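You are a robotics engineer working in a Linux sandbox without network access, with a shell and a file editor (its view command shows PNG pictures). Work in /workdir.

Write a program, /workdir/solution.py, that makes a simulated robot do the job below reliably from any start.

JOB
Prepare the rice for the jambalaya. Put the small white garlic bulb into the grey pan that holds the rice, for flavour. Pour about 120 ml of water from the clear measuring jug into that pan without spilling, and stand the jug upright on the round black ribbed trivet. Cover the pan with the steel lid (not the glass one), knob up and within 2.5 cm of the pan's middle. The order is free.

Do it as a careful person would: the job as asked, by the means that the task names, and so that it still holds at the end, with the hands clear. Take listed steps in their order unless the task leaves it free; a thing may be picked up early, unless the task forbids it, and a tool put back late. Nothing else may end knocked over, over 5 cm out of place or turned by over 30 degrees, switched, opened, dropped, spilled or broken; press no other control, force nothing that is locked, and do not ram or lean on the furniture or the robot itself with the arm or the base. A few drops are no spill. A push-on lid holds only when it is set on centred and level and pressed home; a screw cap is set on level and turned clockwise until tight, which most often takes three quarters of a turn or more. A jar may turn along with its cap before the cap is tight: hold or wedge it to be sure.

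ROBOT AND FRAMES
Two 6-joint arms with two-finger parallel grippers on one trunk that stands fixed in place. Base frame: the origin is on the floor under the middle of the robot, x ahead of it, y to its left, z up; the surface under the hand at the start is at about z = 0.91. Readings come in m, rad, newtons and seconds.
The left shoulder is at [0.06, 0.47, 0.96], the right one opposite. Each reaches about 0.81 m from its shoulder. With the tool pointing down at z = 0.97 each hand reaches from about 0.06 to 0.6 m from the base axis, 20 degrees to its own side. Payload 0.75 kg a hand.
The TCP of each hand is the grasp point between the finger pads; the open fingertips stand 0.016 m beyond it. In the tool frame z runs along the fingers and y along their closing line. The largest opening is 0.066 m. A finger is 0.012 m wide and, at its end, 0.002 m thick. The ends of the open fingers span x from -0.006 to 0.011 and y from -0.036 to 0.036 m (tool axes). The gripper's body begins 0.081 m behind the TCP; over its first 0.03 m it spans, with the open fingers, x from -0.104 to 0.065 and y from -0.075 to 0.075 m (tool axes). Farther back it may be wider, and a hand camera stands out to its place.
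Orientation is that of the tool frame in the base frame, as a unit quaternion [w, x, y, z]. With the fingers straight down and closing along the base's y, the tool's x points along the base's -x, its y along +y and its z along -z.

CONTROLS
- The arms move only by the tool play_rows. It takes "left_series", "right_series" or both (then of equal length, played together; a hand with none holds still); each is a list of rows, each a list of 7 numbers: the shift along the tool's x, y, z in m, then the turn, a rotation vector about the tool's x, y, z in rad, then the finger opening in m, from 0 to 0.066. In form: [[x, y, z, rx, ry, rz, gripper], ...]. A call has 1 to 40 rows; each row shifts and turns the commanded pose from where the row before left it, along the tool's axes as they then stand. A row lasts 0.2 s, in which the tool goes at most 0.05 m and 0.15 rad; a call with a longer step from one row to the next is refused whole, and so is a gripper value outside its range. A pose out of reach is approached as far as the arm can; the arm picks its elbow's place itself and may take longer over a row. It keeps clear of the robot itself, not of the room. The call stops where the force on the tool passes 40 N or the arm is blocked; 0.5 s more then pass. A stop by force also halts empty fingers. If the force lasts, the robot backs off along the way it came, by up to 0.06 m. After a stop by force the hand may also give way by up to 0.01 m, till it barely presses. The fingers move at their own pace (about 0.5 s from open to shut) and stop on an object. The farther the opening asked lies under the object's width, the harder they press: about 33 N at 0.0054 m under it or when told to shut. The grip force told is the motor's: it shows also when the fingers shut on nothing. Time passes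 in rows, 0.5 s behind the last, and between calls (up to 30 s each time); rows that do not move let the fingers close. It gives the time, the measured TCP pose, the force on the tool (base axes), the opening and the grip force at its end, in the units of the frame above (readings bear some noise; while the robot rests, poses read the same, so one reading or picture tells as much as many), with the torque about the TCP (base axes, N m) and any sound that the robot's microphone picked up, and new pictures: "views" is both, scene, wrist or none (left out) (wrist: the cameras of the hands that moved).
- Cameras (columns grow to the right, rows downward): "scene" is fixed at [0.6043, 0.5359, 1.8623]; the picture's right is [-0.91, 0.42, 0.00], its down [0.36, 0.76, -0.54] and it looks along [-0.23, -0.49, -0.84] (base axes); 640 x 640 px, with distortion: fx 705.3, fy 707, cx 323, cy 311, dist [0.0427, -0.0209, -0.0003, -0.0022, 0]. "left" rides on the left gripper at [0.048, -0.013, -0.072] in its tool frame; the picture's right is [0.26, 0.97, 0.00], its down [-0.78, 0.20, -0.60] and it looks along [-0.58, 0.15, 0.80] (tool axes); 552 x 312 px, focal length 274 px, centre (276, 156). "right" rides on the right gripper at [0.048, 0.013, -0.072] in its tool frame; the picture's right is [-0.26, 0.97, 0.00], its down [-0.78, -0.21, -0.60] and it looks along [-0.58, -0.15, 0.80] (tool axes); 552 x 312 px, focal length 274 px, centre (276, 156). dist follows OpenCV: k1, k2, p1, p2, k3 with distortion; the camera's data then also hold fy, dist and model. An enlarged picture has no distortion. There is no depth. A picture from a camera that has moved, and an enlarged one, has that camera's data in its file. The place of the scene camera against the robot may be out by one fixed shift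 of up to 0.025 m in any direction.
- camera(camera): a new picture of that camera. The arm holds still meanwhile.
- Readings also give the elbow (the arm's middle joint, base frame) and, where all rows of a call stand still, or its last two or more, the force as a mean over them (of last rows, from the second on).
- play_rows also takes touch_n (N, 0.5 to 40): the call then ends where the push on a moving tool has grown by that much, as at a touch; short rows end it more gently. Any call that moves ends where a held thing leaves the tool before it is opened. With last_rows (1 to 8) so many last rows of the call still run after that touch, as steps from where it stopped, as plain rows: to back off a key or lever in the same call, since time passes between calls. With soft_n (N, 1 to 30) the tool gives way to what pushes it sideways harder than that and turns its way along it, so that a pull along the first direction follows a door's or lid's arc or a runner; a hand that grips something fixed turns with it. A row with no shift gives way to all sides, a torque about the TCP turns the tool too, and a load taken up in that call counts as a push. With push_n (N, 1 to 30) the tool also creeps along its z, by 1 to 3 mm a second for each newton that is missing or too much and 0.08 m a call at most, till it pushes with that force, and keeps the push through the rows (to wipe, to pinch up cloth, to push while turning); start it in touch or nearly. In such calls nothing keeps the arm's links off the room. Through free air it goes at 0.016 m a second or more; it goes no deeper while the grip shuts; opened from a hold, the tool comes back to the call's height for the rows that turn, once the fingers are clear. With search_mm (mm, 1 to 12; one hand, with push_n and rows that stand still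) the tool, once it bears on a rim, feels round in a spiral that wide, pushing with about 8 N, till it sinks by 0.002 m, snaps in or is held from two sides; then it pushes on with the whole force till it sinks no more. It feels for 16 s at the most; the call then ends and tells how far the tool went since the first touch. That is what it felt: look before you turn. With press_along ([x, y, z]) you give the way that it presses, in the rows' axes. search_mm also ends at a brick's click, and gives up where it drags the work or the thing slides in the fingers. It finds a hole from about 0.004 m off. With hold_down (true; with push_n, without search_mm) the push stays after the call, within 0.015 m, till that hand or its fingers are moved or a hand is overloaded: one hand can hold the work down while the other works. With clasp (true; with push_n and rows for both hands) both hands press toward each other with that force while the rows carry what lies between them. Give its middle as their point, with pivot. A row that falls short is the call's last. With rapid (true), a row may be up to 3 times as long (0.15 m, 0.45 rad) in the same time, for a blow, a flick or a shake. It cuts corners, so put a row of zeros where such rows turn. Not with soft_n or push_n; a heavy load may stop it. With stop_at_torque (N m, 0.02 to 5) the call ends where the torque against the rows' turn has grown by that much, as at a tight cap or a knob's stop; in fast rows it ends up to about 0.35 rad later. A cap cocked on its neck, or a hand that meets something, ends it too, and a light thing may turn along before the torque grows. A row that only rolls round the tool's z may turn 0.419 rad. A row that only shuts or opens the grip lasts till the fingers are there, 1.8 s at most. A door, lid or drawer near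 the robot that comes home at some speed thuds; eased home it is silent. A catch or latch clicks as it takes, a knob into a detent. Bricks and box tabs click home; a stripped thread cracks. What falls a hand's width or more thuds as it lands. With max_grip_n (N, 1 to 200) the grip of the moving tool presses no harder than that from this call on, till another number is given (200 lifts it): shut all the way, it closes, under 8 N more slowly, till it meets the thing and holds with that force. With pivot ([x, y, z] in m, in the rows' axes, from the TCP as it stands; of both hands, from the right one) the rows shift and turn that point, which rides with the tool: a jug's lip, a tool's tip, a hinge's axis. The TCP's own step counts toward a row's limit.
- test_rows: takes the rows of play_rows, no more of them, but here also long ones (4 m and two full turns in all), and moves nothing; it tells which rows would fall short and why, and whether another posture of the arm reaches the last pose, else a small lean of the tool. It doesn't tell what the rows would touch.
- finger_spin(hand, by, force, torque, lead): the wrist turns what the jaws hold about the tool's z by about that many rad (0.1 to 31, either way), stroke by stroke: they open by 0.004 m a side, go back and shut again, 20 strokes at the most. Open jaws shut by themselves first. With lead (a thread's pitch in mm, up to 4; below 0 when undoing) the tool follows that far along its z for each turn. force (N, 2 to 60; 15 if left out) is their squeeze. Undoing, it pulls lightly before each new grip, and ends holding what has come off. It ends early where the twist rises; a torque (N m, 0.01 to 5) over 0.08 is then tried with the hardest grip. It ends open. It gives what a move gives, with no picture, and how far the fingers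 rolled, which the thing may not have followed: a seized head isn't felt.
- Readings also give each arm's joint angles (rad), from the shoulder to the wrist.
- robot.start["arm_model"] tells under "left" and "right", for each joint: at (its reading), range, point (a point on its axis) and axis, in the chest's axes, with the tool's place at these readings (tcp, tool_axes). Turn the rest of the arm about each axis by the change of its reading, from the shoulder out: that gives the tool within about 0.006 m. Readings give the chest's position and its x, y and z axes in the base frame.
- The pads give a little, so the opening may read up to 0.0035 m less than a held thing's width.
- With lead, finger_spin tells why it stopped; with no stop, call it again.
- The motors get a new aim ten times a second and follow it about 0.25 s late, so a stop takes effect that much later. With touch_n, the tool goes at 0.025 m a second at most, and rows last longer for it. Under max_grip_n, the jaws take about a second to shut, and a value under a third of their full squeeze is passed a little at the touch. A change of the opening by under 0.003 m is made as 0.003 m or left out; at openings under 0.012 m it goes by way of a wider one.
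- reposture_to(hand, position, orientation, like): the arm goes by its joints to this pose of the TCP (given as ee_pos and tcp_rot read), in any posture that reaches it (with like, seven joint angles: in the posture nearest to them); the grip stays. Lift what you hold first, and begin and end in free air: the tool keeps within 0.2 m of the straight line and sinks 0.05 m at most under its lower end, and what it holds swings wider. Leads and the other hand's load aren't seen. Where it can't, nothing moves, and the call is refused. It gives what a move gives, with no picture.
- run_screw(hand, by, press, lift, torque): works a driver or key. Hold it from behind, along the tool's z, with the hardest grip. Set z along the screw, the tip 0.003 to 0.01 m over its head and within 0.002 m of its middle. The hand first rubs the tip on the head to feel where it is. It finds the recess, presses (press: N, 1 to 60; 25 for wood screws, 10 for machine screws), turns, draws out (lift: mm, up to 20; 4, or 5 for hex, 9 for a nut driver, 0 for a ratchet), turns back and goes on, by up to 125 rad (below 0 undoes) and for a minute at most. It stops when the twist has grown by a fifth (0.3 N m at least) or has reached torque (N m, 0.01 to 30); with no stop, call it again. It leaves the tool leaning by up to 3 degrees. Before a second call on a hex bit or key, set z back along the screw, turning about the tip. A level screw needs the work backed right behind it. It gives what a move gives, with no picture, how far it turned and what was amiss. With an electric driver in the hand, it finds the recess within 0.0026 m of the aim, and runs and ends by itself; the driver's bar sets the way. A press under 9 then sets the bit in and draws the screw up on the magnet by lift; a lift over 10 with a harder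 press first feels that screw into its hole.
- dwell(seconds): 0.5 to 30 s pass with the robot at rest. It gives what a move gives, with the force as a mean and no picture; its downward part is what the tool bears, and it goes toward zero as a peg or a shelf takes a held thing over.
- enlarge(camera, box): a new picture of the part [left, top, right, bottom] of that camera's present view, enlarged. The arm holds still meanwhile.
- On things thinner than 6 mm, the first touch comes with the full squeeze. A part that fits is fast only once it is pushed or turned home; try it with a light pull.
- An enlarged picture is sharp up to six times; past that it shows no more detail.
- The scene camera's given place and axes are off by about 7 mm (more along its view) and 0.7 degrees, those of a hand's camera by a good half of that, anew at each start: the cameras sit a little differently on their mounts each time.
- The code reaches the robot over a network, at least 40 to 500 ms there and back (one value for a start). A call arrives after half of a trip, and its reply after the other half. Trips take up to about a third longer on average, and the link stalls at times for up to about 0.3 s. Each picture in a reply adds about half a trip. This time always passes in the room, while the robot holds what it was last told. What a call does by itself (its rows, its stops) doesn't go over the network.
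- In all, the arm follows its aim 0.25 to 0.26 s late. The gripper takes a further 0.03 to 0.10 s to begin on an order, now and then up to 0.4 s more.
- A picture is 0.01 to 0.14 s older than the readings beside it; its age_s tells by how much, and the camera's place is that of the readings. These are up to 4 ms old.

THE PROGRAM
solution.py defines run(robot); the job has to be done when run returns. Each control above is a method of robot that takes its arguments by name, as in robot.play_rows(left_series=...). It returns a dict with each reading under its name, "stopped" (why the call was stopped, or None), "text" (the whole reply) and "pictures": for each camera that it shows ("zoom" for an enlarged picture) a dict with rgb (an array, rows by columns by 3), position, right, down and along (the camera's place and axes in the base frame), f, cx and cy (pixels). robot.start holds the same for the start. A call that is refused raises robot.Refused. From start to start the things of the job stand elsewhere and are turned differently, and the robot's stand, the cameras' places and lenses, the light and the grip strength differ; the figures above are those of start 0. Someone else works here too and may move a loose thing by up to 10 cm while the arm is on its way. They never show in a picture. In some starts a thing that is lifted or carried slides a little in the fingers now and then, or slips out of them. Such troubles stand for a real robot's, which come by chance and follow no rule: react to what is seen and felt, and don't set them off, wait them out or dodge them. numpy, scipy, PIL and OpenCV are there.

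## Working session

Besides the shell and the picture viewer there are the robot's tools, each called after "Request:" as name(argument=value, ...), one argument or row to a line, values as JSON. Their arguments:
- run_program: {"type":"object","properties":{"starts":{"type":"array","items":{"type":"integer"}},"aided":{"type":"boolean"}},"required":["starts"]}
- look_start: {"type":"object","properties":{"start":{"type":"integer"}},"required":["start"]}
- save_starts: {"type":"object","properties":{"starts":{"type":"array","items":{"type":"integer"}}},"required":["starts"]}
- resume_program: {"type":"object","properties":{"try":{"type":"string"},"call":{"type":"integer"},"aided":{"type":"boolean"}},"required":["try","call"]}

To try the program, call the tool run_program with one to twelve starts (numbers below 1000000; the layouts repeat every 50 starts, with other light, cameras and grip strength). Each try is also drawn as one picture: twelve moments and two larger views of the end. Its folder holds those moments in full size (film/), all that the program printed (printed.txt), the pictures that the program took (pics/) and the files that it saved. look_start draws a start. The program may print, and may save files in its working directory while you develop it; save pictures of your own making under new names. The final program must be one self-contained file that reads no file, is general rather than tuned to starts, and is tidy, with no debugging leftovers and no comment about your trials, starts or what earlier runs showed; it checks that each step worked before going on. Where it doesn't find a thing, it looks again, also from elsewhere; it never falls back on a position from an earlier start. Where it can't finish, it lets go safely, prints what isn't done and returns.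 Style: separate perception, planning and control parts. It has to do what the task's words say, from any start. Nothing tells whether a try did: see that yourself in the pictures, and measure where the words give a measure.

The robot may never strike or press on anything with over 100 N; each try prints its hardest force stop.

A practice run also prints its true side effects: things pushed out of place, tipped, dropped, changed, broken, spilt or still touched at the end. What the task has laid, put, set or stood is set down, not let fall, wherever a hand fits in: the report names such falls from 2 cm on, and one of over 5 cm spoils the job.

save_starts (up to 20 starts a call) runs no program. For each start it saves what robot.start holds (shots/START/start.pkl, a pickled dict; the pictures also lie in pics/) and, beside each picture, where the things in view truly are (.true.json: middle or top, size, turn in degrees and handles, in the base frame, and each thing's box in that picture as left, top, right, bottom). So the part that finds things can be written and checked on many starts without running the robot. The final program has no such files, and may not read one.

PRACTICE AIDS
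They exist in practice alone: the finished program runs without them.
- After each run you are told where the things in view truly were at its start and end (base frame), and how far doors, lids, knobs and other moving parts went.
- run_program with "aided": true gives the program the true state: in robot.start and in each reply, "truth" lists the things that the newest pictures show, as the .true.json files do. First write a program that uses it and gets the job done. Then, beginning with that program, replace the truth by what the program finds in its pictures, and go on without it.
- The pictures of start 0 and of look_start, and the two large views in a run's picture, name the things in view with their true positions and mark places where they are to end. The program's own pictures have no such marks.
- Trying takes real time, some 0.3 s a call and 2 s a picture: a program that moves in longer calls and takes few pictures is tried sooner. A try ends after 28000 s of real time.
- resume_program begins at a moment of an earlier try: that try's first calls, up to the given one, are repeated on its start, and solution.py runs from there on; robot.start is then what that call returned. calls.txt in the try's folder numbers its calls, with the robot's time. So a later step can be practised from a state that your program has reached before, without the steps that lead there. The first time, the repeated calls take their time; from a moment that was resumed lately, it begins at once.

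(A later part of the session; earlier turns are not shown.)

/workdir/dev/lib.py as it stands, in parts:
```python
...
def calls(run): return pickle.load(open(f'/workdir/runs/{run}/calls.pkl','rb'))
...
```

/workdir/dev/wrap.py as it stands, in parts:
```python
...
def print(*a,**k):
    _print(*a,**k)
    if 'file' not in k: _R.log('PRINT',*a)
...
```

Request:
run_program(
  starts=[212,213,214,215,216,217,218,219,220,221,222,223],
)

```text
start 212: the program ran to its end; ended at 261 s after 95 calls; force stops 2, the hardest at 40 N; side effects: water jug is still touched; garlic bulb was let fall 3 cm into its place; picture: runs/036_start212/film.png
truly, at the start (base frame, m): garlic bulb middle [0.399, 0.069, 0.936], turned -155.0 degrees; rice pan middle [0.554, -0.031, 0.962], turned -1.0 degrees; measuring jug middle [0.412, -0.249, 0.982], turned -129.0 degrees; trivet top [0.631, -0.267, 0.928], turned 87.0 degrees; steel lid middle [0.715, 0.279, 0.937], turned -33.0 degrees; rice pan rim top [0.554, -0.031, 1.014], turned -1.0 degrees; lid middle [0.49, -0.58, 1.004], turned 90.0 degrees; lid middle [0.46, -0.65, 1.004], turned 90.0 degrees; oregano jar middle [0.49, -0.58, 0.96], turned 90.0 degrees; paprika jar middle [0.46, -0.65, 0.96], turned 90.0 degrees; salt shaker middle [0.48, -0.72, 0.954], turned 90.0 degrees; pepper mill middle [0.43, -0.8, 1.0], turned 90.0 degrees
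truly, at the end (base frame, m): garlic bulb middle [0.591, -0.06, 0.942], turned 42.0 degrees; rice pan middle [0.554, -0.03, 0.962], turned -3.0 degrees; measuring jug middle [0.406, -0.257, 1.017], turned -119.0 degrees; trivet top [0.631, -0.267, 0.928], turned 87.0 degrees; steel lid middle [0.715, 0.279, 0.937], turned -33.0 degrees; rice pan rim top [0.554, -0.03, 1.014], turned -3.0 degrees; lid middle [0.49, -0.58, 1.004], turned 90.0 degrees; trivet middle [0.631, -0.267, 0.919], turned 87.0 degrees; oregano jar middle [0.49, -0.58, 0.96], turned 90.0 degrees; lid middle [0.46, -0.65, 1.004], turned 90.0 degrees; paprika jar middle [0.46, -0.65, 0.96], turned 90.0 degrees; salt shaker middle [0.48, -0.72, 0.954], turned 90.0 degrees
truly, parts that move: heat dial turns from 0 (shut) to 180 (open) degrees: 0 at the start, 0 to 0 on the way, 0 at the end
Stopping, because the controller broke the call off; the robot may have moved. Not done: pour the water and stand the jug on the trivet, cover the pan.
The right arm stays where it is, because the right hand did not get where it was sent.

start 213: the program ran to its end; ended at 380 s after 144 calls; force stops 0; side effects: garlic bulb was let fall 3 cm into its place; picture: runs/036_start213/film.png
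truly, at the start (base frame, m): garlic bulb middle [0.371, 0.207, 0.936], turned 16.0 degrees; rice pan middle [0.51, -0.043, 0.962], turned -165.0 degrees; measuring jug middle [0.422, -0.357, 0.982], turned -112.0 degrees; trivet top [0.64, -0.29, 0.928], turned 90.0 degrees; steel lid middle [0.541, 0.196, 0.937], turned -4.0 degrees; rice pan rim top [0.51, -0.043, 1.014], turned -165.0 degrees; lid middle [0.49, -0.58, 1.004], turned 90.0 degrees; lid middle [0.46, -0.65, 1.004], turned 90.0 degrees; oregano jar middle [0.49, -0.58, 0.96], turned 90.0 degrees; paprika jar middle [0.46, -0.65, 0.96], turned 90.0 degrees; salt shaker middle [0.48, -0.72, 0.954], turned 90.0 degrees; pepper mill middle [0.43, -0.8, 1.0], turned 90.0 degrees
truly, at the end (base frame, m): rice pan middle [0.512, -0.042, 0.962], turned -166.0 degrees; measuring jug middle [0.63, -0.304, 1.0], turned -119.0 degrees; trivet top [0.64, -0.29, 0.928], turned 90.0 degrees; steel lid middle [0.513, -0.043, 1.035], turned -64.0 degrees; rice pan rim top [0.512, -0.042, 1.014], turned -166.0 degrees; lid middle [0.46, -0.65, 1.004], turned 90.0 degrees; lid middle [0.49, -0.58, 1.004], turned 90.0 degrees; paprika jar middle [0.46, -0.65, 0.96], turned 90.0 degrees; pepper mill middle [0.43, -0.8, 1.0], turned 90.0 degrees; oregano jar middle [0.49, -0.58, 0.96], turned 90.0 degrees; salt shaker middle [0.48, -0.72, 0.954], turned 90.0 degrees; lid middle [0.45, -0.9, 1.087], turned 90.0 degrees; hot sauce bottle middle [0.45, -0.9, 1.001], turned 90.0 degrees; onion middle [0.45, 0.84, 0.949], turned 90.0 degrees
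truly, parts that move: heat dial turns from 0 (shut) to 180 (open) degrees: 0 at the start, 0 to 0 on the way, 0 at the end; kitchen timer's dial turns from 0 (shut) to 355 (open) degrees: 0 at the start, 0 to 0 on the way, 0 at the end
Water poured into the pan: 115 ml
Done.

start 214: the program ran to its end; ended at 265 s after 115 calls; force stops 0; side effects: none; picture: runs/036_start214/film.png
truly, at the start (base frame, m): garlic bulb middle [0.429, 0.34, 0.936], turned 115.0 degrees; rice pan middle [0.408, 0.058, 0.962], turned -14.0 degrees; measuring jug middle [0.363, -0.198, 0.982], turned -115.0 degrees; trivet top [0.568, -0.269, 0.928], turned -93.0 degrees; steel lid middle [0.618, 0.417, 0.937], turned -163.0 degrees; rice pan rim top [0.408, 0.058, 1.014], turned -14.0 degrees; lid middle [0.41, -0.55, 1.004], turned 90.0 degrees; lid middle [0.44, -0.48, 1.004], turned 90.0 degrees; paprika jar middle [0.41, -0.55, 0.96], turned 90.0 degrees; oregano jar middle [0.44, -0.48, 0.96], turned 90.0 degrees; salt shaker middle [0.43, -0.62, 0.954], turned 90.0 degrees; pepper mill middle [0.38, -0.7, 1.0], turned 90.0 degrees; hot sauce bottle middle [0.4, -0.8, 1.001], turned 90.0 degrees; trivet middle [0.568, -0.269, 0.919], turned -93.0 degrees; glass lid middle [0.665, -0.57, 0.949], turned 115.0 degrees
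truly, at the end (base frame, m): garlic bulb middle [0.415, 0.057, 0.942], turned 109.0 degrees; rice pan middle [0.408, 0.058, 0.962], turned -14.0 degrees; measuring jug middle [0.369, -0.205, 0.982], turned -95.0 degrees; trivet top [0.568, -0.269, 0.928], turned -93.0 degrees; steel lid middle [0.618, 0.417, 0.937], turned -163.0 degrees; rice pan rim top [0.408, 0.058, 1.014], turned -14.0 degrees; lid middle [0.41, -0.55, 1.004], turned 90.0 degrees; lid middle [0.44, -0.48, 1.004], turned 90.0 degrees; paprika jar middle [0.41, -0.55, 0.96], turned 90.0 degrees; pepper mill middle [0.38, -0.7, 1.0], turned 90.0 degrees; oregano jar middle [0.44, -0.48, 0.96], turned 90.0 degrees; salt shaker middle [0.43, -0.62, 0.954], turned 90.0 degrees; hot sauce bottle middle [0.4, -0.8, 1.001], turned 90.0 degrees
Stopping, because the controller broke the call off; the robot may have moved. Not done: pour the water and stand the jug on the trivet, cover the pan.

start 215: the program ran to its end; ended at 241 s after 102 calls; force stops 0; side effects: none; picture: runs/036_start215/film.png
truly, at the start (base frame, m): garlic bulb middle [0.532, 0.237, 0.936], turned -34.0 degrees; rice pan middle [0.424, 0.011, 0.962], turned -164.0 degrees; measuring jug middle [0.441, -0.242, 0.982], turned 107.0 degrees; trivet top [0.64, -0.24, 0.928], turned 90.0 degrees; steel lid middle [0.738, 0.159, 0.937], turned 106.0 degrees; rice pan rim top [0.424, 0.011, 1.014], turned -164.0 degrees; lid middle [0.49, -0.53, 1.004], turned 90.0 degrees; lid middle [0.46, -0.6, 1.004], turned 90.0 degrees; oregano jar middle [0.49, -0.53, 0.96], turned 90.0 degrees; paprika jar middle [0.46, -0.6, 0.96], turned 90.0 degrees; salt shaker middle [0.48, -0.67, 0.954], turned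 90.0 degrees; pepper mill middle [0.43, -0.75, 1.0], turned 90.0 degrees; hot sauce bottle middle [0.45, -0.85, 1.001], turned 90.0 degrees
truly, at the end (base frame, m): garlic bulb middle [0.454, -0.001, 0.942], turned -23.0 degrees; rice pan middle [0.424, 0.012, 0.962], turned -164.0 degrees; measuring jug middle [0.432, -0.259, 0.982], turned 166.0 degrees; trivet top [0.64, -0.24, 0.928], turned 90.0 degrees; steel lid middle [0.738, 0.159, 0.937], turned 106.0 degrees; rice pan rim top [0.424, 0.012, 1.014], turned -164.0 degrees; lid middle [0.46, -0.6, 1.004], turned 90.0 degrees; lid middle [0.49, -0.53, 1.004], turned 90.0 degrees; paprika jar middle [0.46, -0.6, 0.96], turned 90.0 degrees; pepper mill middle [0.43, -0.75, 1.0], turned 90.0 degrees; oregano jar middle [0.49, -0.53, 0.96], turned 90.0 degrees; salt shaker middle [0.48, -0.67, 0.954], turned 90.0 degrees; lid middle [0.45, -0.85, 1.087], turned 90.0 degrees; hot sauce bottle middle [0.45, -0.85, 1.001], turned 90.0 degrees; onion middle [0.45, 0.89, 0.949], turned 90.0 degrees
Stopping, because the controller broke the call off; the robot may have moved. Not done: pour the water and stand the jug on the trivet, cover the pan.

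start 216: the program ran to its end; ended at 286 s after 111 calls; force stops 0; side effects: none; picture: runs/036_start216/film.png
truly, at the start (base frame, m): garlic bulb middle [0.436, 0.181, 0.936], turned 54.0 degrees; rice pan middle [0.501, -0.02, 0.962], turned 96.0 degrees; measuring jug middle [0.413, -0.267, 0.982], turned 99.0 degrees; trivet top [0.599, -0.248, 0.928], turned -96.0 degrees; steel lid middle [0.688, 0.349, 0.937], turned 56.0 degrees; rice pan rim top [0.501, -0.02, 1.014], turned 96.0 degrees; lid middle [0.49, -0.53, 1.004], turned 90.0 degrees; lid middle [0.46, -0.6, 1.004], turned 90.0 degrees; oregano jar middle [0.49, -0.53, 0.96], turned 90.0 degrees; paprika jar middle [0.46, -0.6, 0.96], turned 90.0 degrees; pepper mill middle [0.43, -0.75, 1.0], turned 90.0 degrees; trivet middle [0.599, -0.248, 0.919], turned -96.0 degrees; hot sauce bottle middle [0.45, -0.85, 1.001], turned 90.0 degrees
truly, at the end (base frame, m): garlic bulb middle [0.511, -0.038, 0.942], turned -142.0 degrees; rice pan middle [0.499, -0.019, 0.962], turned 97.0 degrees; measuring jug middle [0.395, -0.284, 0.982], turned 170.0 degrees; trivet top [0.599, -0.248, 0.928], turned -96.0 degrees; steel lid middle [0.688, 0.349, 0.937], turned 56.0 degrees; rice pan rim top [0.499, -0.019, 1.014], turned 97.0 degrees; lid middle [0.46, -0.6, 1.004], turned 90.0 degrees; lid middle [0.49, -0.53, 1.004], turned 90.0 degrees; paprika jar middle [0.46, -0.6, 0.96], turned 90.0 degrees; pepper mill middle [0.43, -0.75, 1.0], turned 90.0 degrees; oregano jar middle [0.49, -0.53, 0.96], turned 90.0 degrees; salt shaker middle [0.48, -0.67, 0.954], turned 90.0 degrees; hot sauce bottle middle [0.45, -0.85, 1.001], turned 90.0 degrees
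Stopping, because the controller broke the call off; the robot may have moved. Not done: pour the water and stand the jug on the trivet, cover the pan.

start 217: the program ran to its end; ended at 295 s after 116 calls; force stops 0; side effects: water jug tipped; spilled 239 ml or g; water jug is still touched; something was spilt; water jug does not stay where it was left; picture: runs/036_start217/film.png
truly, at the start (base frame, m): garlic bulb middle [0.393, 0.259, 0.936], turned -94.0 degrees; rice pan middle [0.546, -0.027, 0.962], turned -95.0 degrees; measuring jug middle [0.409, -0.277, 0.982], turned -92.0 degrees; trivet top [0.626, -0.244, 0.928], turned -97.0 degrees; steel lid middle [0.661, 0.259, 0.937], turned 120.0 degrees; rice pan rim top [0.546, -0.027, 1.014], turned -95.0 degrees; lid middle [0.49, -0.58, 1.004], turned 90.0 degrees; lid middle [0.46, -0.65, 1.004], turned 90.0 degrees; oregano jar middle [0.49, -0.58, 0.96], turned 90.0 degrees; paprika jar middle [0.46, -0.65, 0.96], turned 90.0 degrees; pepper mill middle [0.43, -0.8, 1.0], turned 90.0 degrees
truly, at the end (base frame, m): garlic bulb middle [0.559, -0.048, 0.942], turned 73.0 degrees; rice pan middle [0.539, -0.021, 0.962], turned -90.0 degrees; measuring jug middle [0.602, -0.157, 1.205], turned -144.0 degrees; trivet top [0.626, -0.244, 0.928], turned -97.0 degrees; steel lid middle [0.661, 0.259, 0.937], turned 120.0 degrees; rice pan rim top [0.539, -0.021, 1.014], turned -90.0 degrees; trivet middle [0.626, -0.244, 0.919], turned -97.0 degrees; onion middle [0.45, 0.84, 0.949], turned 90.0 degrees; stoneware crock middle [0.95, -0.25, 1.043], turned -19.0 degrees
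truly, parts that move: heat dial turns from 0 (shut) to 180 (open) degrees: 0 at the start, 0 to 0 on the way, 0 at the end
Stopping, because the controller broke the call off; the robot may have moved. Not done: pour the water and stand the jug on the trivet, cover the pan.
The right arm stays where it is, because the controller broke the call off; the robot may have moved.

start 218: the program ran to its end; ended at 512 s after 165 calls; force stops 0; side effects: none; picture: runs/036_start218/film.png
truly, at the start (base frame, m): garlic bulb middle [0.381, 0.316, 0.936], turned 74.0 degrees; rice pan middle [0.52, 0.062, 0.962], turned 4.0 degrees; measuring jug middle [0.434, -0.248, 0.982], turned 88.0 degrees; trivet top [0.629, -0.264, 0.928], turned 178.0 degrees; steel lid middle [0.653, 0.298, 0.937], turned 73.0 degrees; rice pan rim top [0.52, 0.062, 1.014], turned 4.0 degrees; lid middle [0.49, -0.53, 1.004], turned 90.0 degrees; lid middle [0.46, -0.6, 1.004], turned 90.0 degrees; oregano jar middle [0.49, -0.53, 0.96], turned 90.0 degrees; paprika jar middle [0.46, -0.6, 0.96], turned 90.0 degrees; salt shaker middle [0.48, -0.67, 0.954], turned 90.0 degrees; pepper mill middle [0.43, -0.75, 1.0], turned 90.0 degrees; hot sauce bottle middle [0.45, -0.85, 1.001], turned 90.0 degrees
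truly, at the end (base frame, m): rice pan middle [0.52, 0.063, 0.962], turned 2.0 degrees; measuring jug middle [0.624, -0.255, 1.0], turned 153.0 degrees; trivet top [0.629, -0.264, 0.928], turned 178.0 degrees; steel lid middle [0.52, 0.062, 1.035], turned 36.0 degrees; rice pan rim top [0.52, 0.063, 1.014], turned 2.0 degrees; lid middle [0.46, -0.6, 1.004], turned 90.0 degrees; lid middle [0.49, -0.53, 1.004], turned 90.0 degrees; paprika jar middle [0.46, -0.6, 0.96], turned 90.0 degrees; pepper mill middle [0.43, -0.75, 1.0], turned 90.0 degrees; oregano jar middle [0.49, -0.53, 0.96], turned 90.0 degrees; salt shaker middle [0.48, -0.67, 0.954], turned 90.0 degrees; lid middle [0.45, -0.85, 1.087], turned 90.0 degrees; hot sauce bottle middle [0.45, -0.85, 1.001], turned 90.0 degrees
truly, parts that move: heat dial turns from 0 (shut) to 180 (open) degrees: 0 at the start, 0 to 0 on the way, 0 at the end; kitchen timer's dial turns from 0 (shut) to 355 (open) degrees: 0 at the start, 0 to 0 on the way, 0 at the end
Water poured into the pan: 129 ml
Done.

start 219: the program ran to its end; ended at 264 s after 97 calls; force stops 1, the hardest at 46 N; side effects: water jug is still touched; picture: runs/036_start219/film.png
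truly, at the start (base frame, m): garlic bulb middle [0.389, 0.2, 0.936], turned 162.0 degrees; rice pan middle [0.461, -0.006, 0.962], turned 172.0 degrees; measuring jug middle [0.424, -0.314, 0.982], turned -70.0 degrees; trivet top [0.64, -0.24, 0.928], turned 90.0 degrees; steel lid middle [0.714, 0.278, 0.937], turned -74.0 degrees; rice pan rim top [0.461, -0.006, 1.014], turned 172.0 degrees; lid middle [0.49, -0.53, 1.004], turned 90.0 degrees; lid middle [0.46, -0.6, 1.004], turned 90.0 degrees; oregano jar middle [0.49, -0.53, 0.96], turned 90.0 degrees; paprika jar middle [0.46, -0.6, 0.96], turned 90.0 degrees; salt shaker middle [0.48, -0.67, 0.954], turned 90.0 degrees; pepper mill middle [0.43, -0.75, 1.0], turned 90.0 degrees; lid middle [0.45, -0.85, 1.087], turned 90.0 degrees; hot sauce bottle middle [0.45, -0.85, 1.001], turned 90.0 degrees
truly, at the end (base frame, m): garlic bulb middle [0.471, -0.005, 0.942], turned -11.0 degrees; rice pan middle [0.461, -0.002, 0.962], turned 170.0 degrees; measuring jug middle [0.415, -0.311, 0.995], turned -146.0 degrees; trivet top [0.64, -0.24, 0.928], turned 90.0 degrees; steel lid middle [0.714, 0.278, 0.937], turned -74.0 degrees; rice pan rim top [0.461, -0.002, 1.014], turned 170.0 degrees; lid middle [0.49, -0.53, 1.004], turned 90.0 degrees; lid middle [0.46, -0.6, 1.004], turned 90.0 degrees; paprika jar middle [0.46, -0.6, 0.96], turned 90.0 degrees; trivet middle [0.64, -0.24, 0.919], turned 90.0 degrees; salt shaker middle [0.48, -0.67, 0.954], turned 90.0 degrees; glass lid middle [0.715, -0.62, 0.949], turned 115.0 degrees
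truly, parts that move: heat dial turns from 0 (shut) to 180 (open) degrees: 0 at the start, 0 to 0 on the way, 0 at the end
Stopping, because the controller broke the call off; the robot may have moved. Not done: pour the water and stand the jug on the trivet, cover the pan.
The right arm stays where it is, because the right arm did not get through: stopped in row 3 (right hand): the force on the tool passed its limit at 46 N (the readings are from after the stop); the commanded pose is now the measured one.

start 220: the program ran to its end; ended at 448 s after 165 calls; force stops 0; side effects: none; picture: runs/036_start220/film.png
truly, at the start (base frame, m): garlic bulb middle [0.4, 0.317, 0.936], turned -166.0 degrees; rice pan middle [0.48, -0.013, 0.962], turned -6.0 degrees; measuring jug middle [0.359, -0.271, 0.982], turned -90.0 degrees; trivet top [0.556, -0.319, 0.928], turned -63.0 degrees; steel lid middle [0.585, 0.281, 0.937], turned 139.0 degrees; rice pan rim top [0.48, -0.013, 1.014], turned -6.0 degrees; lid middle [0.44, -0.53, 1.004], turned 90.0 degrees; lid middle [0.41, -0.6, 1.004], turned 90.0 degrees; oregano jar middle [0.44, -0.53, 0.96], turned 90.0 degrees; paprika jar middle [0.41, -0.6, 0.96], turned 90.0 degrees; salt shaker middle [0.43, -0.67, 0.954], turned 90.0 degrees; pepper mill middle [0.38, -0.75, 1.0], turned 90.0 degrees; trivet middle [0.556, -0.319, 0.919], turned -63.0 degrees; hot sauce bottle middle [0.4, -0.85, 1.001], turned 90.0 degrees
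truly, at the end (base frame, m): rice pan middle [0.482, -0.009, 0.962], turned -9.0 degrees; measuring jug middle [0.574, -0.326, 1.0], turned -50.0 degrees; trivet top [0.556, -0.319, 0.928], turned -63.0 degrees; steel lid middle [0.483, -0.009, 1.035], turned 80.0 degrees; rice pan rim top [0.482, -0.009, 1.014], turned -9.0 degrees; lid middle [0.41, -0.6, 1.004], turned 90.0 degrees; lid middle [0.44, -0.53, 1.004], turned 90.0 degrees; paprika jar middle [0.41, -0.6, 0.96], turned 90.0 degrees; pepper mill middle [0.38, -0.75, 1.0], turned 90.0 degrees; oregano jar middle [0.44, -0.53, 0.96], turned 90.0 degrees; salt shaker middle [0.43, -0.67, 0.954], turned 90.0 degrees; hot sauce bottle middle [0.4, -0.85, 1.001], turned 90.0 degrees
truly, parts that move: kitchen timer's dial turns from 0 (shut) to 355 (open) degrees: 0 at the start, 0 to 0 on the way, 0 at the end
Water poured into the pan: 119 ml
Done.

start 221: the program ran to its end; ended at 293 s after 121 calls; force stops 0; side effects: none; picture: runs/036_start221/film.png
truly, at the start (base frame, m): garlic bulb middle [0.387, 0.174, 0.936], turned 104.0 degrees; rice pan middle [0.375, 0.006, 0.962], turned 87.0 degrees; measuring jug middle [0.357, -0.245, 0.982], turned -76.0 degrees; trivet top [0.568, -0.23, 0.928], turned 0.0 degrees; steel lid middle [0.463, 0.315, 0.937], turned 0.0 degrees; rice pan rim top [0.375, 0.006, 1.014], turned 87.0 degrees; lid middle [0.44, -0.53, 1.004], turned 90.0 degrees; lid middle [0.41, -0.6, 1.004], turned 90.0 degrees; oregano jar middle [0.44, -0.53, 0.96], turned 90.0 degrees; paprika jar middle [0.41, -0.6, 0.96], turned 90.0 degrees; salt shaker middle [0.43, -0.67, 0.954], turned 90.0 degrees; pepper mill middle [0.38, -0.75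, 1.0], turned 90.0 degrees; hot sauce bottle middle [0.4, -0.85, 1.001], turned 90.0 degrees; trivet middle [0.568, -0.23, 0.919], turned 0.0 degrees
truly, at the end (base frame, m): garlic bulb middle [0.38, -0.007, 0.942], turned 111.0 degrees; rice pan middle [0.375, 0.006, 0.962], turned 87.0 degrees; measuring jug middle [0.362, -0.253, 0.982], turned 15.0 degrees; trivet top [0.568, -0.23, 0.928], turned 0.0 degrees; steel lid middle [0.463, 0.315, 0.937], turned 0.0 degrees; rice pan rim top [0.375, 0.006, 1.014], turned 87.0 degrees; lid middle [0.41, -0.6, 1.004], turned 90.0 degrees; lid middle [0.44, -0.53, 1.004], turned 90.0 degrees; paprika jar middle [0.41, -0.6, 0.96], turned 90.0 degrees; pepper mill middle [0.38, -0.75, 1.0], turned 90.0 degrees; salt shaker middle [0.43, -0.67, 0.954], turned 90.0 degrees; oregano jar middle [0.44, -0.53, 0.96], turned 90.0 degrees; hot sauce bottle middle [0.4, -0.85, 1.001], turned 90.0 degrees
Trying again, because the jug slipped out of the fingers.
Stopping, because the controller broke the call off; the robot may have moved. Not done: pour the water and stand the jug on the trivet, cover the pan.

start 222: the program ran to its end; ended at 455 s after 162 calls; force stops 0; side effects: none; picture: runs/036_start222/film.png
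truly, at the start (base frame, m): garlic bulb middle [0.352, 0.228, 0.936], turned -134.0 degrees; rice pan middle [0.515, -0.048, 0.962], turned -94.0 degrees; measuring jug middle [0.362, -0.297, 0.982], turned -177.0 degrees; trivet top [0.59, -0.29, 0.928], turned 90.0 degrees; steel lid middle [0.625, 0.281, 0.937], turned -100.0 degrees; rice pan rim top [0.515, -0.048, 1.014], turned -94.0 degrees; lid middle [0.44, -0.58, 1.004], turned 90.0 degrees; lid middle [0.41, -0.65, 1.004], turned 90.0 degrees; oregano jar middle [0.44, -0.58, 0.96], turned 90.0 degrees; paprika jar middle [0.41, -0.65, 0.96], turned 90.0 degrees; salt shaker middle [0.43, -0.72, 0.954], turned 90.0 degrees; pepper mill middle [0.38, -0.8, 1.0], turned 90.0 degrees; trivet middle [0.59, -0.29, 0.919], turned 90.0 degrees; onion middle [0.4, 0.84, 0.949], turned 90.0 degrees
truly, at the end (base frame, m): rice pan middle [0.519, -0.047, 0.962], turned -96.0 degrees; measuring jug middle [0.583, -0.284, 1.0], turned 142.0 degrees; steel lid middle [0.519, -0.04, 1.039], turned -175.0 degrees; rice pan rim top [0.519, -0.047, 1.014], turned -96.0 degrees; lid middle [0.41, -0.65, 1.004], turned 90.0 degrees; lid middle [0.44, -0.58, 1.004], turned 90.0 degrees; paprika jar middle [0.41, -0.65, 0.96], turned 90.0 degrees; oregano jar middle [0.44, -0.58, 0.96], turned 90.0 degrees; pepper mill middle [0.38, -0.8, 1.0], turned 90.0 degrees; onion middle [0.4, 0.84, 0.949], turned 90.0 degrees; hot sauce bottle middle [0.4, -0.9, 1.001], turned 90.0 degrees
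truly, parts that move: heat dial turns from 0 (shut) to 180 (open) degrees: 0 at the start, 0 to 0 on the way, 0 at the end; kitchen timer's dial turns from 0 (shut) to 355 (open) degrees: 0 at the start, 0 to 0 on the way, 0 at the end
Water poured into the pan: 116 ml
Done.

start 223: the program ran to its end; ended at 300 s after 109 calls; force stops 0; side effects: none; picture: runs/036_start223/film.png
truly, at the start (base frame, m): garlic bulb middle [0.453, 0.307, 0.936], turned -67.0 degrees; rice pan middle [0.421, -0.001, 0.962], turned -177.0 degrees; measuring jug middle [0.373, -0.253, 0.982], turned -40.0 degrees; trivet top [0.59, -0.24, 0.928], turned 90.0 degrees; steel lid middle [0.705, 0.221, 0.937], turned 3.0 degrees; rice pan rim top [0.421, -0.001, 1.014], turned -177.0 degrees; lid middle [0.44, -0.53, 1.004], turned 90.0 degrees; lid middle [0.41, -0.6, 1.004], turned 90.0 degrees; oregano jar middle [0.44, -0.53, 0.96], turned 90.0 degrees; paprika jar middle [0.41, -0.6, 0.96], turned 90.0 degrees; pepper mill middle [0.38, -0.75, 1.0], turned 90.0 degrees; hot sauce bottle middle [0.4, -0.85, 1.001], turned 90.0 degrees; trivet middle [0.59, -0.24, 0.919], turned 90.0 degrees
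truly, at the end (base frame, m): garlic bulb middle [0.425, -0.008, 0.942], turned 72.0 degrees; rice pan middle [0.421, -0.001, 0.962], turned -178.0 degrees; measuring jug middle [0.356, -0.261, 0.982], turned -107.0 degrees; trivet top [0.59, -0.24, 0.928], turned 90.0 degrees; steel lid middle [0.705, 0.221, 0.937], turned 3.0 degrees; rice pan rim top [0.421, -0.001, 1.014], turned -178.0 degrees; lid middle [0.41, -0.6, 1.004], turned 90.0 degrees; lid middle [0.44, -0.53, 1.004], turned 90.0 degrees; paprika jar middle [0.41, -0.6, 0.96], turned 90.0 degrees; oregano jar middle [0.44, -0.53, 0.96], turned 90.0 degrees; pepper mill middle [0.38, -0.75, 1.0], turned 90.0 degrees; salt shaker middle [0.43, -0.67, 0.954], turned 90.0 degrees; hot sauce bottle middle [0.4, -0.85, 1.001], turned 90.0 degrees; onion middle [0.4, 0.89, 0.949], turned 90.0 degrees
Stopping, because the controller broke the call off; the robot may have moved. Not done: pour the water and stand the jug on the trivet, cover the pan.
```

```bash
cd /workdir; ls runs/036_start214; for s in 212 214 215 216 217 219 221 223; do echo == $s; tail -5 runs/036_start$s/calls.txt | cut -c1-260; done; echo; grep -c . runs/036_start213/calls.txt; grep -l reposture runs/*/calls.txt; df -h /workdir /tmp | cat; free -g | cat
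```

```text
calls.txt
film
film.png
pics
printed.txt
solution.py
== 212
90 249.8 s play_rows
91 253.9 s play_rows
92 256.1 s play_rows
93 258.1 s play_rows
94 260.5 s play_rows
== 214
110 254.5 s play_rows
111 255.6 s play_rows
112 256.6 s play_rows
113 259.3 s play_rows
114 264.6 s play_rows
== 215
97 230.0 s play_rows
98 231.8 s play_rows
99 232.8 s play_rows
100 235.4 s play_rows
101 240.8 s play_rows
== 216
106 275.9 s play_rows
107 276.9 s play_rows
108 277.9 s play_rows
109 280.6 s play_rows
110 286.2 s play_rows
== 217
110 271.7 s enlarge
111 281.8 s play_rows
112 283.9 s play_rows
113 284.9 s reposture_to
114 286.1 s play_rows
== 219
92 234.1 s play_rows
93 252.0 s play_rows
94 260.7 s play_rows
95 262.2 s play_rows
96 263.4 s play_rows
== 221
116 281.8 s play_rows
117 283.0 s play_rows
118 284.2 s play_rows
119 287.1 s play_rows
120 292.7 s play_rows
== 223
104 287.1 s play_rows
105 289.4 s play_rows
106 290.8 s play_rows
107 293.8 s play_rows
108 299.6 s play_rows

144
runs/030_start0/calls.txt
runs/031_start205/calls.txt
runs/036_start217/calls.txt
Filesystem      Size  Used Avail Use% Mounted on
/dev/vda        252G   13G   69G  17% /
/dev/vda        252G   13G   69G  17% /
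               total        used        free      shared  buff/cache   available
Mem:               3           0           3           0           0           3
Swap:              0           0           0
```

```bash
cd /workdir && for s in 214 215 212; do echo == $s; tail -32 runs/036_start$s/calls.txt | awk '{printf "%s:%s:%s  ", $1,$2,$4}'; echo; done; ls -la --time-style=full-iso runs/036_start214 runs/036_start215 runs/036_start213 | cut -c30-; ls -la --time-style=full-iso runs/036_start214/pics | tail -8 | cut -c30-; diff dev/final_v1.py dev/final_v2.py; uptime; ps aux --sort=-%cpu | head -5 | cut -c1-200
```

```text
== 214
83:181.1:enlarge  84:184.7:enlarge  85:192.0:play_rows  86:192.2:enlarge  87:195.6:play_rows  88:209.1:play_rows  89:213.0:play_rows  90:214.6:play_rows  91:214.8:enlarge  92:219.7:play_rows  93:221.3:play_rows  94:222.9:play_rows  95:224.6:play_rows  96:224.8:enlarge  97:230.0:play_rows  98:231.6:play_rows  99:233.1:play_rows  100:234.7:play_rows  101:234.9:enlarge  102:239.6:play_rows  103:241.2:play_rows  104:242.9:play_rows  105:244.5:play_rows  106:246.6:play_rows  107:249.4:play_rows  108:251.4:play_rows  109:253.5:play_rows  110:254.5:play_rows  111:255.6:play_rows  112:256.6:play_rows  113:259.3:play_rows  114:264.6:play_rows  
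== 215
70:145.6:enlarge  71:153.6:play_rows  72:153.7:enlarge  73:158.8:play_rows  74:160.1:play_rows  75:160.2:enlarge  76:164.0:enlarge  77:169.5:play_rows  78:169.6:enlarge  79:173.2:play_rows  80:177.6:play_rows  81:179.7:play_rows  82:185.3:play_rows  83:185.4:enlarge  84:188.9:enlarge  85:194.8:play_rows  86:194.9:enlarge  87:198.4:play_rows  88:209.6:play_rows  89:215.8:play_rows  90:217.2:play_rows  91:217.3:enlarge  92:221.8:play_rows  93:223.1:play_rows  94:224.9:play_rows  95:227.3:play_rows  96:229.1:play_rows  97:230.0:play_rows  98:231.8:play_rows  99:232.8:play_rows  100:235.4:play_rows  101:240.8:play_rows  
== 212
63:163.5:play_rows  64:163.6:enlarge  65:163.9:enlarge  66:166.1:play_rows  67:168.1:play_rows  68:170.4:play_rows  69:170.5:enlarge  70:172.1:play_rows  71:174.8:play_rows  72:174.9:enlarge  73:178.8:enlarge  74:183.7:play_rows  75:183.8:enlarge  76:188.0:enlarge  77:190.6:enlarge  78:199.4:play_rows  79:200.7:play_rows  80:200.8:enlarge  81:204.4:play_rows  82:208.8:play_rows  83:211.0:play_rows  84:219.7:play_rows  85:222.7:play_rows  86:222.8:enlarge  87:225.4:enlarge  88:234.3:play_rows  89:248.6:play_rows  90:249.8:play_rows  91:253.9:play_rows  92:256.1:play_rows  93:258.1:play_rows  94:260.5:play_rows  


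 4096 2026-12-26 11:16:46.308790694 +0000 .
 4096 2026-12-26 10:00:06.208997279 +0000 ..
 2875 1970-01-01 00:00:00.000000000 +0000 calls.txt
 4096 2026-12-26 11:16:46.264790696 +0000 film
28120 1970-01-01 00:00:00.000000000 +0000 film.png
 4096 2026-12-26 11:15:01.432819993 +0000 pics
   40 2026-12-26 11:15:02.844795340 +0000 printed.txt
12518 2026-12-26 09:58:49.572141399 +0000 solution.py



 4096 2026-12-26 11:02:00.164830489 +0000 .
 4096 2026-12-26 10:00:06.208997279 +0000 ..
 2232 1970-01-01 00:00:00.000000000 +0000 calls.txt
 4096 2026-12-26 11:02:00.144830490 +0000 film
41594 1970-01-01 00:00:00.000000000 +0000 film.png
 4096 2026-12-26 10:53:11.159610260 +0000 pics
  152 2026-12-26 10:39:58.276889854 +0000 printed.txt
12518 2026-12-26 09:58:07.611875421 +0000 solution.py



 4096 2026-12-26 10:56:04.224846474 +0000 .
 4096 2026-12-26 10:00:06.208997279 +0000 ..
 1959 1970-01-01 00:00:00.000000000 +0000 calls.txt
 4096 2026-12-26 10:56:04.204846475 +0000 film
44361 1970-01-01 00:00:00.000000000 +0000 film.png
 4096 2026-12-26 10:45:36.859056264 +0000 pics
  152 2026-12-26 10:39:35.112890894 +0000 printed.txt
12518 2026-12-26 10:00:03.869984816 +0000 solution.py
99 1970-01-01 00:00:00.000000000 +0000 108_zoom.json
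21 1970-01-01 00:00:00.000000000 +0000 108_zoom.png
99 1970-01-01 00:00:00.000000000 +0000 116_zoom.json
36 1970-01-01 00:00:00.000000000 +0000 116_zoom.png
99 1970-01-01 00:00:00.000000000 +0000 122_zoom.json
14 1970-01-01 00:00:00.000000000 +0000 122_zoom.png
99 1970-01-01 00:00:00.000000000 +0000 128_zoom.json
80 1970-01-01 00:00:00.000000000 +0000 128_zoom.png
940a941
>         """A close-up of a thing, without what is in front of it; only the trivet is looked at through the jug."""
948c949
<             if arm.load and arm.load.shape not in (shape, JUG):
---
>             if arm.load and arm.load.shape is not shape and (arm.load.shape, shape) != (JUG, TRIVET):
1759c1760
<             if self.load and self.width < min(0.4 * self.grip_width, self.load.grip.thinnest):
---
>             if self.load and self.has_lost_load(reply):
1764a1766,1770
>     def has_lost_load(self, reply):
>         """The jug's handle is still held when it creeps deeper between the tapered fingers and these almost meet."""
>         shut = self.width < min(0.4 * self.grip_width, self.load.grip.thinnest)
>         return "left the tool" in reply["text"] or (shut and self.load.shape is not JUG)
> 
2209a2216
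>         self.still_there(PAN)
 12:00:24 up 16:56,  0 users,  load average: 0.00, 0.01, 0.00
USER       PID %CPU %MEM    VSZ   RSS TTY      STAT START   TIME COMMAND
root     12754  0.7  0.0      0     0 ?        I    08:55   1:18 [kdamond.0]
root         1  0.5  0.3  67572 15268 ?        S<Ll Dec25   5:08 /process_api --firecracker-init --addr 0.0.0.0:2024 --max-ws-buffer-size 32768 --block-local-connections --log-vsock-port 5002 --contro
root        43  0.0  0.0      0     0 ?        SN   Dec25   0:11 [khugepaged]
```

View /workdir/runs/036_start214/film.png

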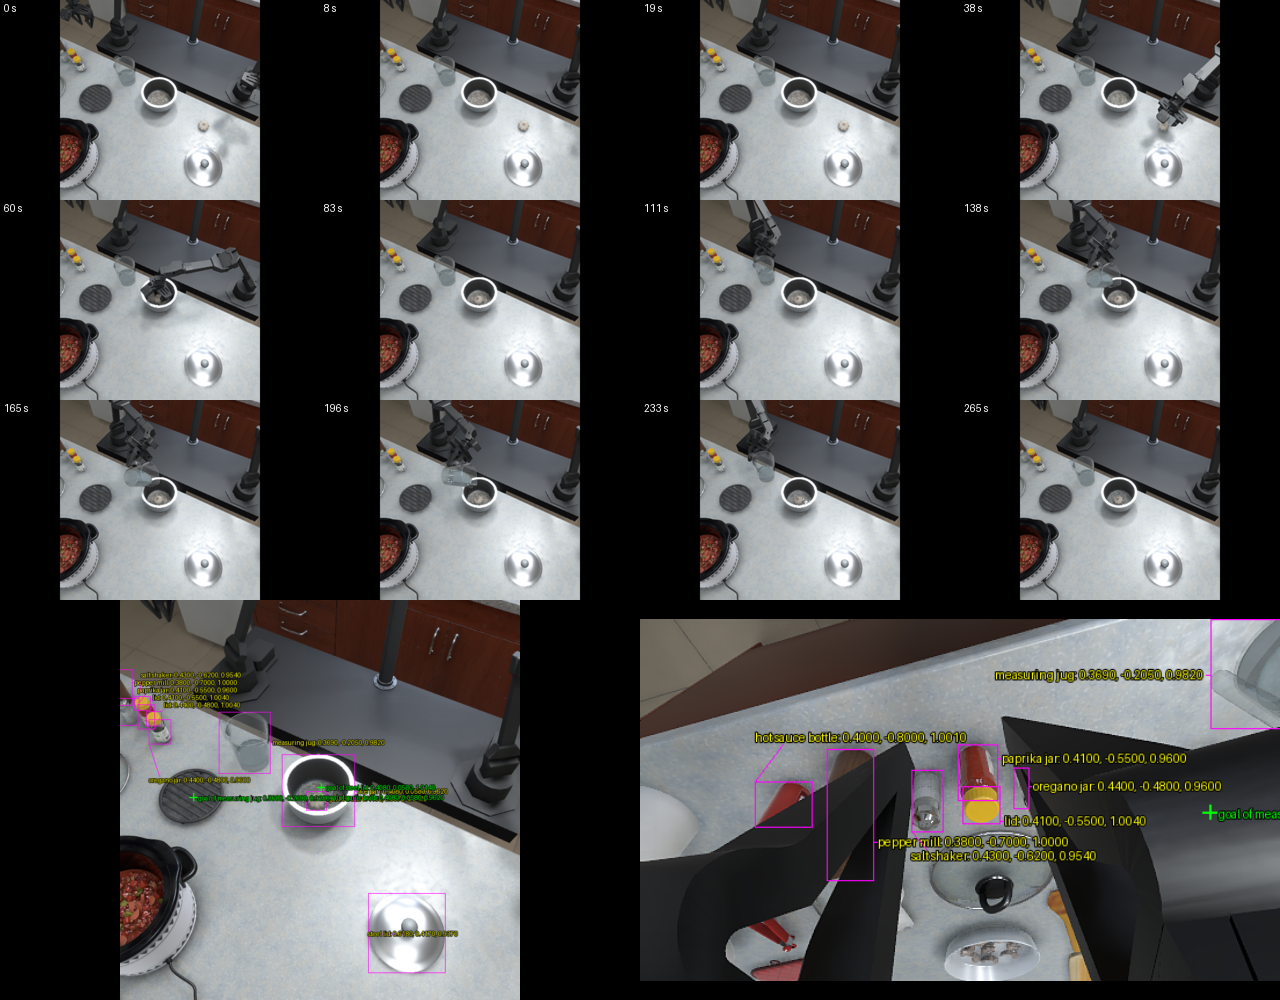

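```bash
cd /workdir && for s in $(seq 212 223); do d=runs/036_start$s; echo "$s begin $(stat -c %y $d/solution.py | cut -c12-19) printed $(stat -c %y $d/printed.txt | cut -c12-19) end $(stat -c %y $d | cut -c12-19) $(head -c 60 $d/printed.txt | head -1) | longest calls: $(awk 'NR>1{printf "%.1f@%s\n",$2-p,$1} {p=$2}' $d/calls.txt | sort -rn | head -4 | tr '\n' ' ')"; done; echo; for s in $(seq 200 211); do d=runs/031_start$s; echo "$s begin $(stat -c %y $d/solution.py | cut -c12-19) printed $(stat -c %y $d/printed.txt | cut -c12-19) end $(stat -c %y $d | cut -c12-19) | longest calls: $(awk 'NR>1{printf "%.1f@%s\n",$2-p,$1} {p=$2}' $d/calls.txt | sort -rn | head -4 | tr '\n' ' ')"; done; head -3 runs/036_start214/calls.txt
```

```text
212 begin 09:58:05 printed 10:45:17 end 10:47:36 Stopping, because the controller broke the call off; the rob | longest calls: 14.6@32 14.3@89 12.8@35 11.0@60 
213 begin 09:58:49 printed 11:15:02 end 11:16:46 Water poured into the pan: 115 ml | longest calls: 13.7@32 13.5@35 9.0@47 8.9@89 
214 begin 09:58:07 printed 10:39:58 end 11:02:00 Stopping, because the controller broke the call off; the rob | longest calls: 13.5@88 8.7@50 7.4@74 7.3@85 
215 begin 10:00:03 printed 10:39:35 end 10:56:04 Stopping, because the controller broke the call off; the rob | longest calls: 11.2@88 10.5@56 10.2@34 8.9@47 
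216 begin 09:58:44 printed 10:37:22 end 10:57:29 Stopping, because the controller broke the call off; the rob | longest calls: 12.7@32 11.7@35 11.6@58 10.9@90 
217 begin 09:59:54 printed 10:45:01 end 10:50:13 Stopping, because the controller broke the call off; the rob | longest calls: 14.5@52 12.0@56 10.1@111 8.9@75 
218 begin 10:00:02 printed 11:55:26 end 11:59:25 Water poured into the pan: 129 ml | longest calls: 11.5@55 10.6@32 10.2@138 9.2@90 
219 begin 09:58:07 printed 10:57:25 end 10:59:09 Stopping, because the controller broke the call off; the rob | longest calls: 17.9@93 10.7@33 9.1@20 9.0@87 
220 begin 09:58:51 printed 11:25:49 end 11:27:46 Water poured into the pan: 119 ml | longest calls: 12.2@32 10.7@35 9.5@72 9.5@110 
221 begin 09:58:07 printed 10:38:16 end 10:56:19 Trying again, because the jug slipped out of the fingers. | longest calls: 15.3@51 13.9@64 11.8@101 8.3@43 
222 begin 10:00:06 printed 11:23:27 end 11:25:48 Water poured into the pan: 116 ml | longest calls: 15.3@35 12.7@32 11.2@120 10.7@140 
223 begin 09:58:54 printed 10:38:13 end 10:56:16 Stopping, because the controller broke the call off; the rob | longest calls: 11.4@93 9.4@19 9.4@14 9.3@61 

200 begin 06:58:17 printed 08:12:50 end 08:14:23 | longest calls: 16.4@102 16.0@62 13.5@38 13.3@75 
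201 begin 06:57:39 printed 08:03:14 end 08:04:16 | longest calls: 12.0@55 11.0@80 10.7@89 9.8@73 
202 begin 06:59:07 printed 08:02:07 end 08:03:17 | longest calls: 11.2@57 10.1@32 9.0@94 8.9@51 
203 begin 06:59:00 printed 07:54:35 end 07:55:37 | longest calls: 13.1@115 9.4@125 9.0@113 8.8@75 
204 begin 06:58:19 printed 07:54:43 end 07:55:56 | longest calls: 9.2@89 9.1@20 9.0@75 9.0@14 
205 begin 06:57:39 printed 07:32:32 end 07:37:16 | longest calls: 15.5@53 13.7@69 8.8@91 8.7@75 
206 begin 06:58:59 printed 08:01:19 end 08:02:34 | longest calls: 12.1@74 11.5@110 11.0@83 9.1@67 
207 begin 06:58:26 printed 07:54:20 end 07:55:27 | longest calls: 16.4@51 12.0@131 11.2@103 10.0@64 
208 begin 06:58:16 printed 08:11:23 end 08:14:37 | longest calls: 11.6@70 11.0@124 10.8@164 10.3@82 
209 begin 06:58:57 printed 07:33:17 end 07:34:30 | longest calls: 9.2@65 9.1@71 8.9@78 8.1@83 
210 begin 06:57:39 printed 08:12:45 end 08:14:19 | longest calls: 13.3@56 13.2@32 12.8@117 12.2@99 
211 begin 06:57:41 printed 08:02:18 end 08:03:31 | longest calls: 13.2@48 12.6@86 12.1@188 12.0@51 
1 2.7 s play_rows
2 5.4 s play_rows
3 5.5 s camera
```

```bash
cd /workdir && cat > dev/realtime.py <<'EOF'
import pickle,glob,os,sys
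import numpy as np
for d in sorted(sum([glob.glob('/workdir/runs/'+p+'*') for p in sys.argv[1:]],[])):
    if not os.path.exists(d+'/calls.pkl'): continue
    st,cs,_=pickle.load(open(d+'/calls.pkl','rb'))
    top=sorted(cs,key=lambda c:-c[4])[:4]
    prev={c[0]:p[3].get('time_s',0) for p,c in zip(cs,cs[1:])}
    print(os.path.basename(d),f'total {sum(c[4] for c in cs):.0f}s',[(c[0],len(list(c[2].values())[0]) if c[1]=='play_rows' else c[1],round(c[4]),round(c[3].get('time_s',0)-prev.get(c[0],0),1)) for c in top])
EOF
python3 dev/realtime.py 021 023 029 032 | cut -c1-170
```

```text
021_start103 total 2559s [(106, 40, 197, 8.6), (109, 40, 192, 285.5), (115, 40, 164, 8.8), (104, 19, 143, 4.4)]
021_start120 total 2688s [(101, 40, 199, 9.0), (104, 40, 183, 352.8), (92, 40, 174, 9.0), (95, 40, 159, 316.3)]
021_start122 total 2480s [(131, 19, 146, 4.4), (133, 27, 138, 6.0), (138, 19, 134, 4.5), (140, 28, 127, 6.3)]
021_start123 total 2228s [(118, 27, 142, 6.0), (111, 27, 141, 6.0), (116, 18, 138, 4.2), (113, 25, 134, 278.2)]
021_start124 total 1897s [(93, 18, 150, 4.4), (95, 27, 148, 6.1), (86, 19, 126, 4.6), (88, 26, 120, 6.0)]
021_start125 total 2395s [(94, 28, 159, 6.4), (101, 28, 153, 6.4), (92, 18, 142, 4.4), (96, 27, 141, 288.7)]
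021_start128 total 2304s [(91, 40, 228, 8.8), (82, 40, 185, 8.8), (85, 40, 174, 220.6), (89, 18, 143, 4.3)]
021_start129 total 2525s [(99, 36, 189, 8.0), (106, 36, 170, 8.1), (101, 34, 166, 296.1), (94, 34, 161, 266.0)]
021_start131 total 2368s [(126, 17, 146, 4.2), (119, 18, 145, 4.5), (121, 27, 141, 6.2), (123, 26, 126, 366.4)]
021_start132 total 1791s [(98, 37, 182, 8.2), (96, 19, 146, 4.6), (91, 27, 124, 6.1), (93, 26, 118, 243.4)]
021_start133 total 2279s [(103, 40, 218, 8.8), (106, 40, 195, 298.3), (97, 40, 181, 262.4), (112, 40, 153, 8.8)]
021_start134 total 1955s [(123, 19, 152, 4.6), (125, 27, 150, 6.2), (159, 35, 124, 453.7), (116, 19, 119, 4.6)]
023_start135 total 3409s [(131, 40, 244, 303.5), (90, 27, 240, 6.1), (88, 18, 204, 4.4), (97, 27, 198, 6.2)]
023_start136 total 3229s [(119, 40, 301, 9.0), (113, 40, 291, 316.0), (111, 35, 253, 8.0), (117, 20, 193, 5.0)]
023_start137 total 3177s [(86, 27, 234, 6.3), (84, 18, 212, 4.4), (93, 26, 200, 6.0), (77, 19, 166, 4.6)]
023_start138 total 2984s [(99, 27, 216, 6.2), (94, 25, 213, 206.9), (90, 18, 201, 4.4), (92, 26, 186, 6.0)]
023_start139 total 3189s [(85, 19, 228, 4.7), (87, 28, 207, 6.5), (94, 28, 171, 6.4), (92, 18, 164, 4.5)]
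023_start140 total 3357s [(127, 36, 211, 7.9), (118, 18, 211, 4.3), (120, 27, 209, 6.0), (125, 18, 162, 4.2)]
023_start141 total 3371s [(86, 40, 287, 8.7), (96, 40, 286, 8.7), (97, 40, 266, 8.7), (94, 19, 248, 4.5)]
023_start142 total 3880s [(83, 27, 211, 6.0), (85, 26, 197, 165.4), (81, 18, 189, 4.2), (92, 25, 183, 188.7)]
023_start143 total 3028s [(93, 40, 274, 8.6), (87, 40, 250, 169.4), (84, 40, 239, 8.6), (91, 19, 173, 4.4)]
023_start145 total 3462s [(88, 40, 272, 8.6), (97, 40, 267, 8.6), (83, 28, 255, 6.2), (82, 40, 230, 172.0)]
023_start146 total 2991s [(88, 28, 220, 6.2), (95, 28, 207, 6.3), (90, 26, 203, 199.2), (86, 18, 189, 4.2)]
023_start147 total 3168s [(87, 27, 237, 6.0), (85, 18, 208, 4.3), (94, 27, 200, 6.0), (78, 19, 153, 4.3)]
029_start148 total 4049s [(183, 40, 150, 496.1), (199, 40, 139, 8.7), (189, 40, 133, 8.8), (165, 18, 131, 455.5)]
029_start149 total 3855s [(134, 40, 194, 8.7), (143, 40, 154, 8.7), (137, 40, 143, 401.9), (152, 40, 142, 8.7)]
029_start150 total 4273s [(224, 40, 151, 8.7), (272, 40, 129, 726.2), (222, 19, 117, 4.5), (278, 40, 113, 8.7)]
029_start151 total 4484s [(152, 40, 154, 370.0), (118, 40, 152, 282.3), (160, 36, 132, 7.8), (167, 38, 125, 8.2)]
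032_start205 total 2197s [(140, 40, 149, 8.6), (134, 40, 107, 337.7), (144, 27, 101, 369.9), (132, 38, 99, 8.2)]
032_start208 total 2262s [(97, 40, 154, 8.6), (91, 40, 135, 8.6), (98, 40, 119, 8.6), (86, 40, 115, 8.7)]
```

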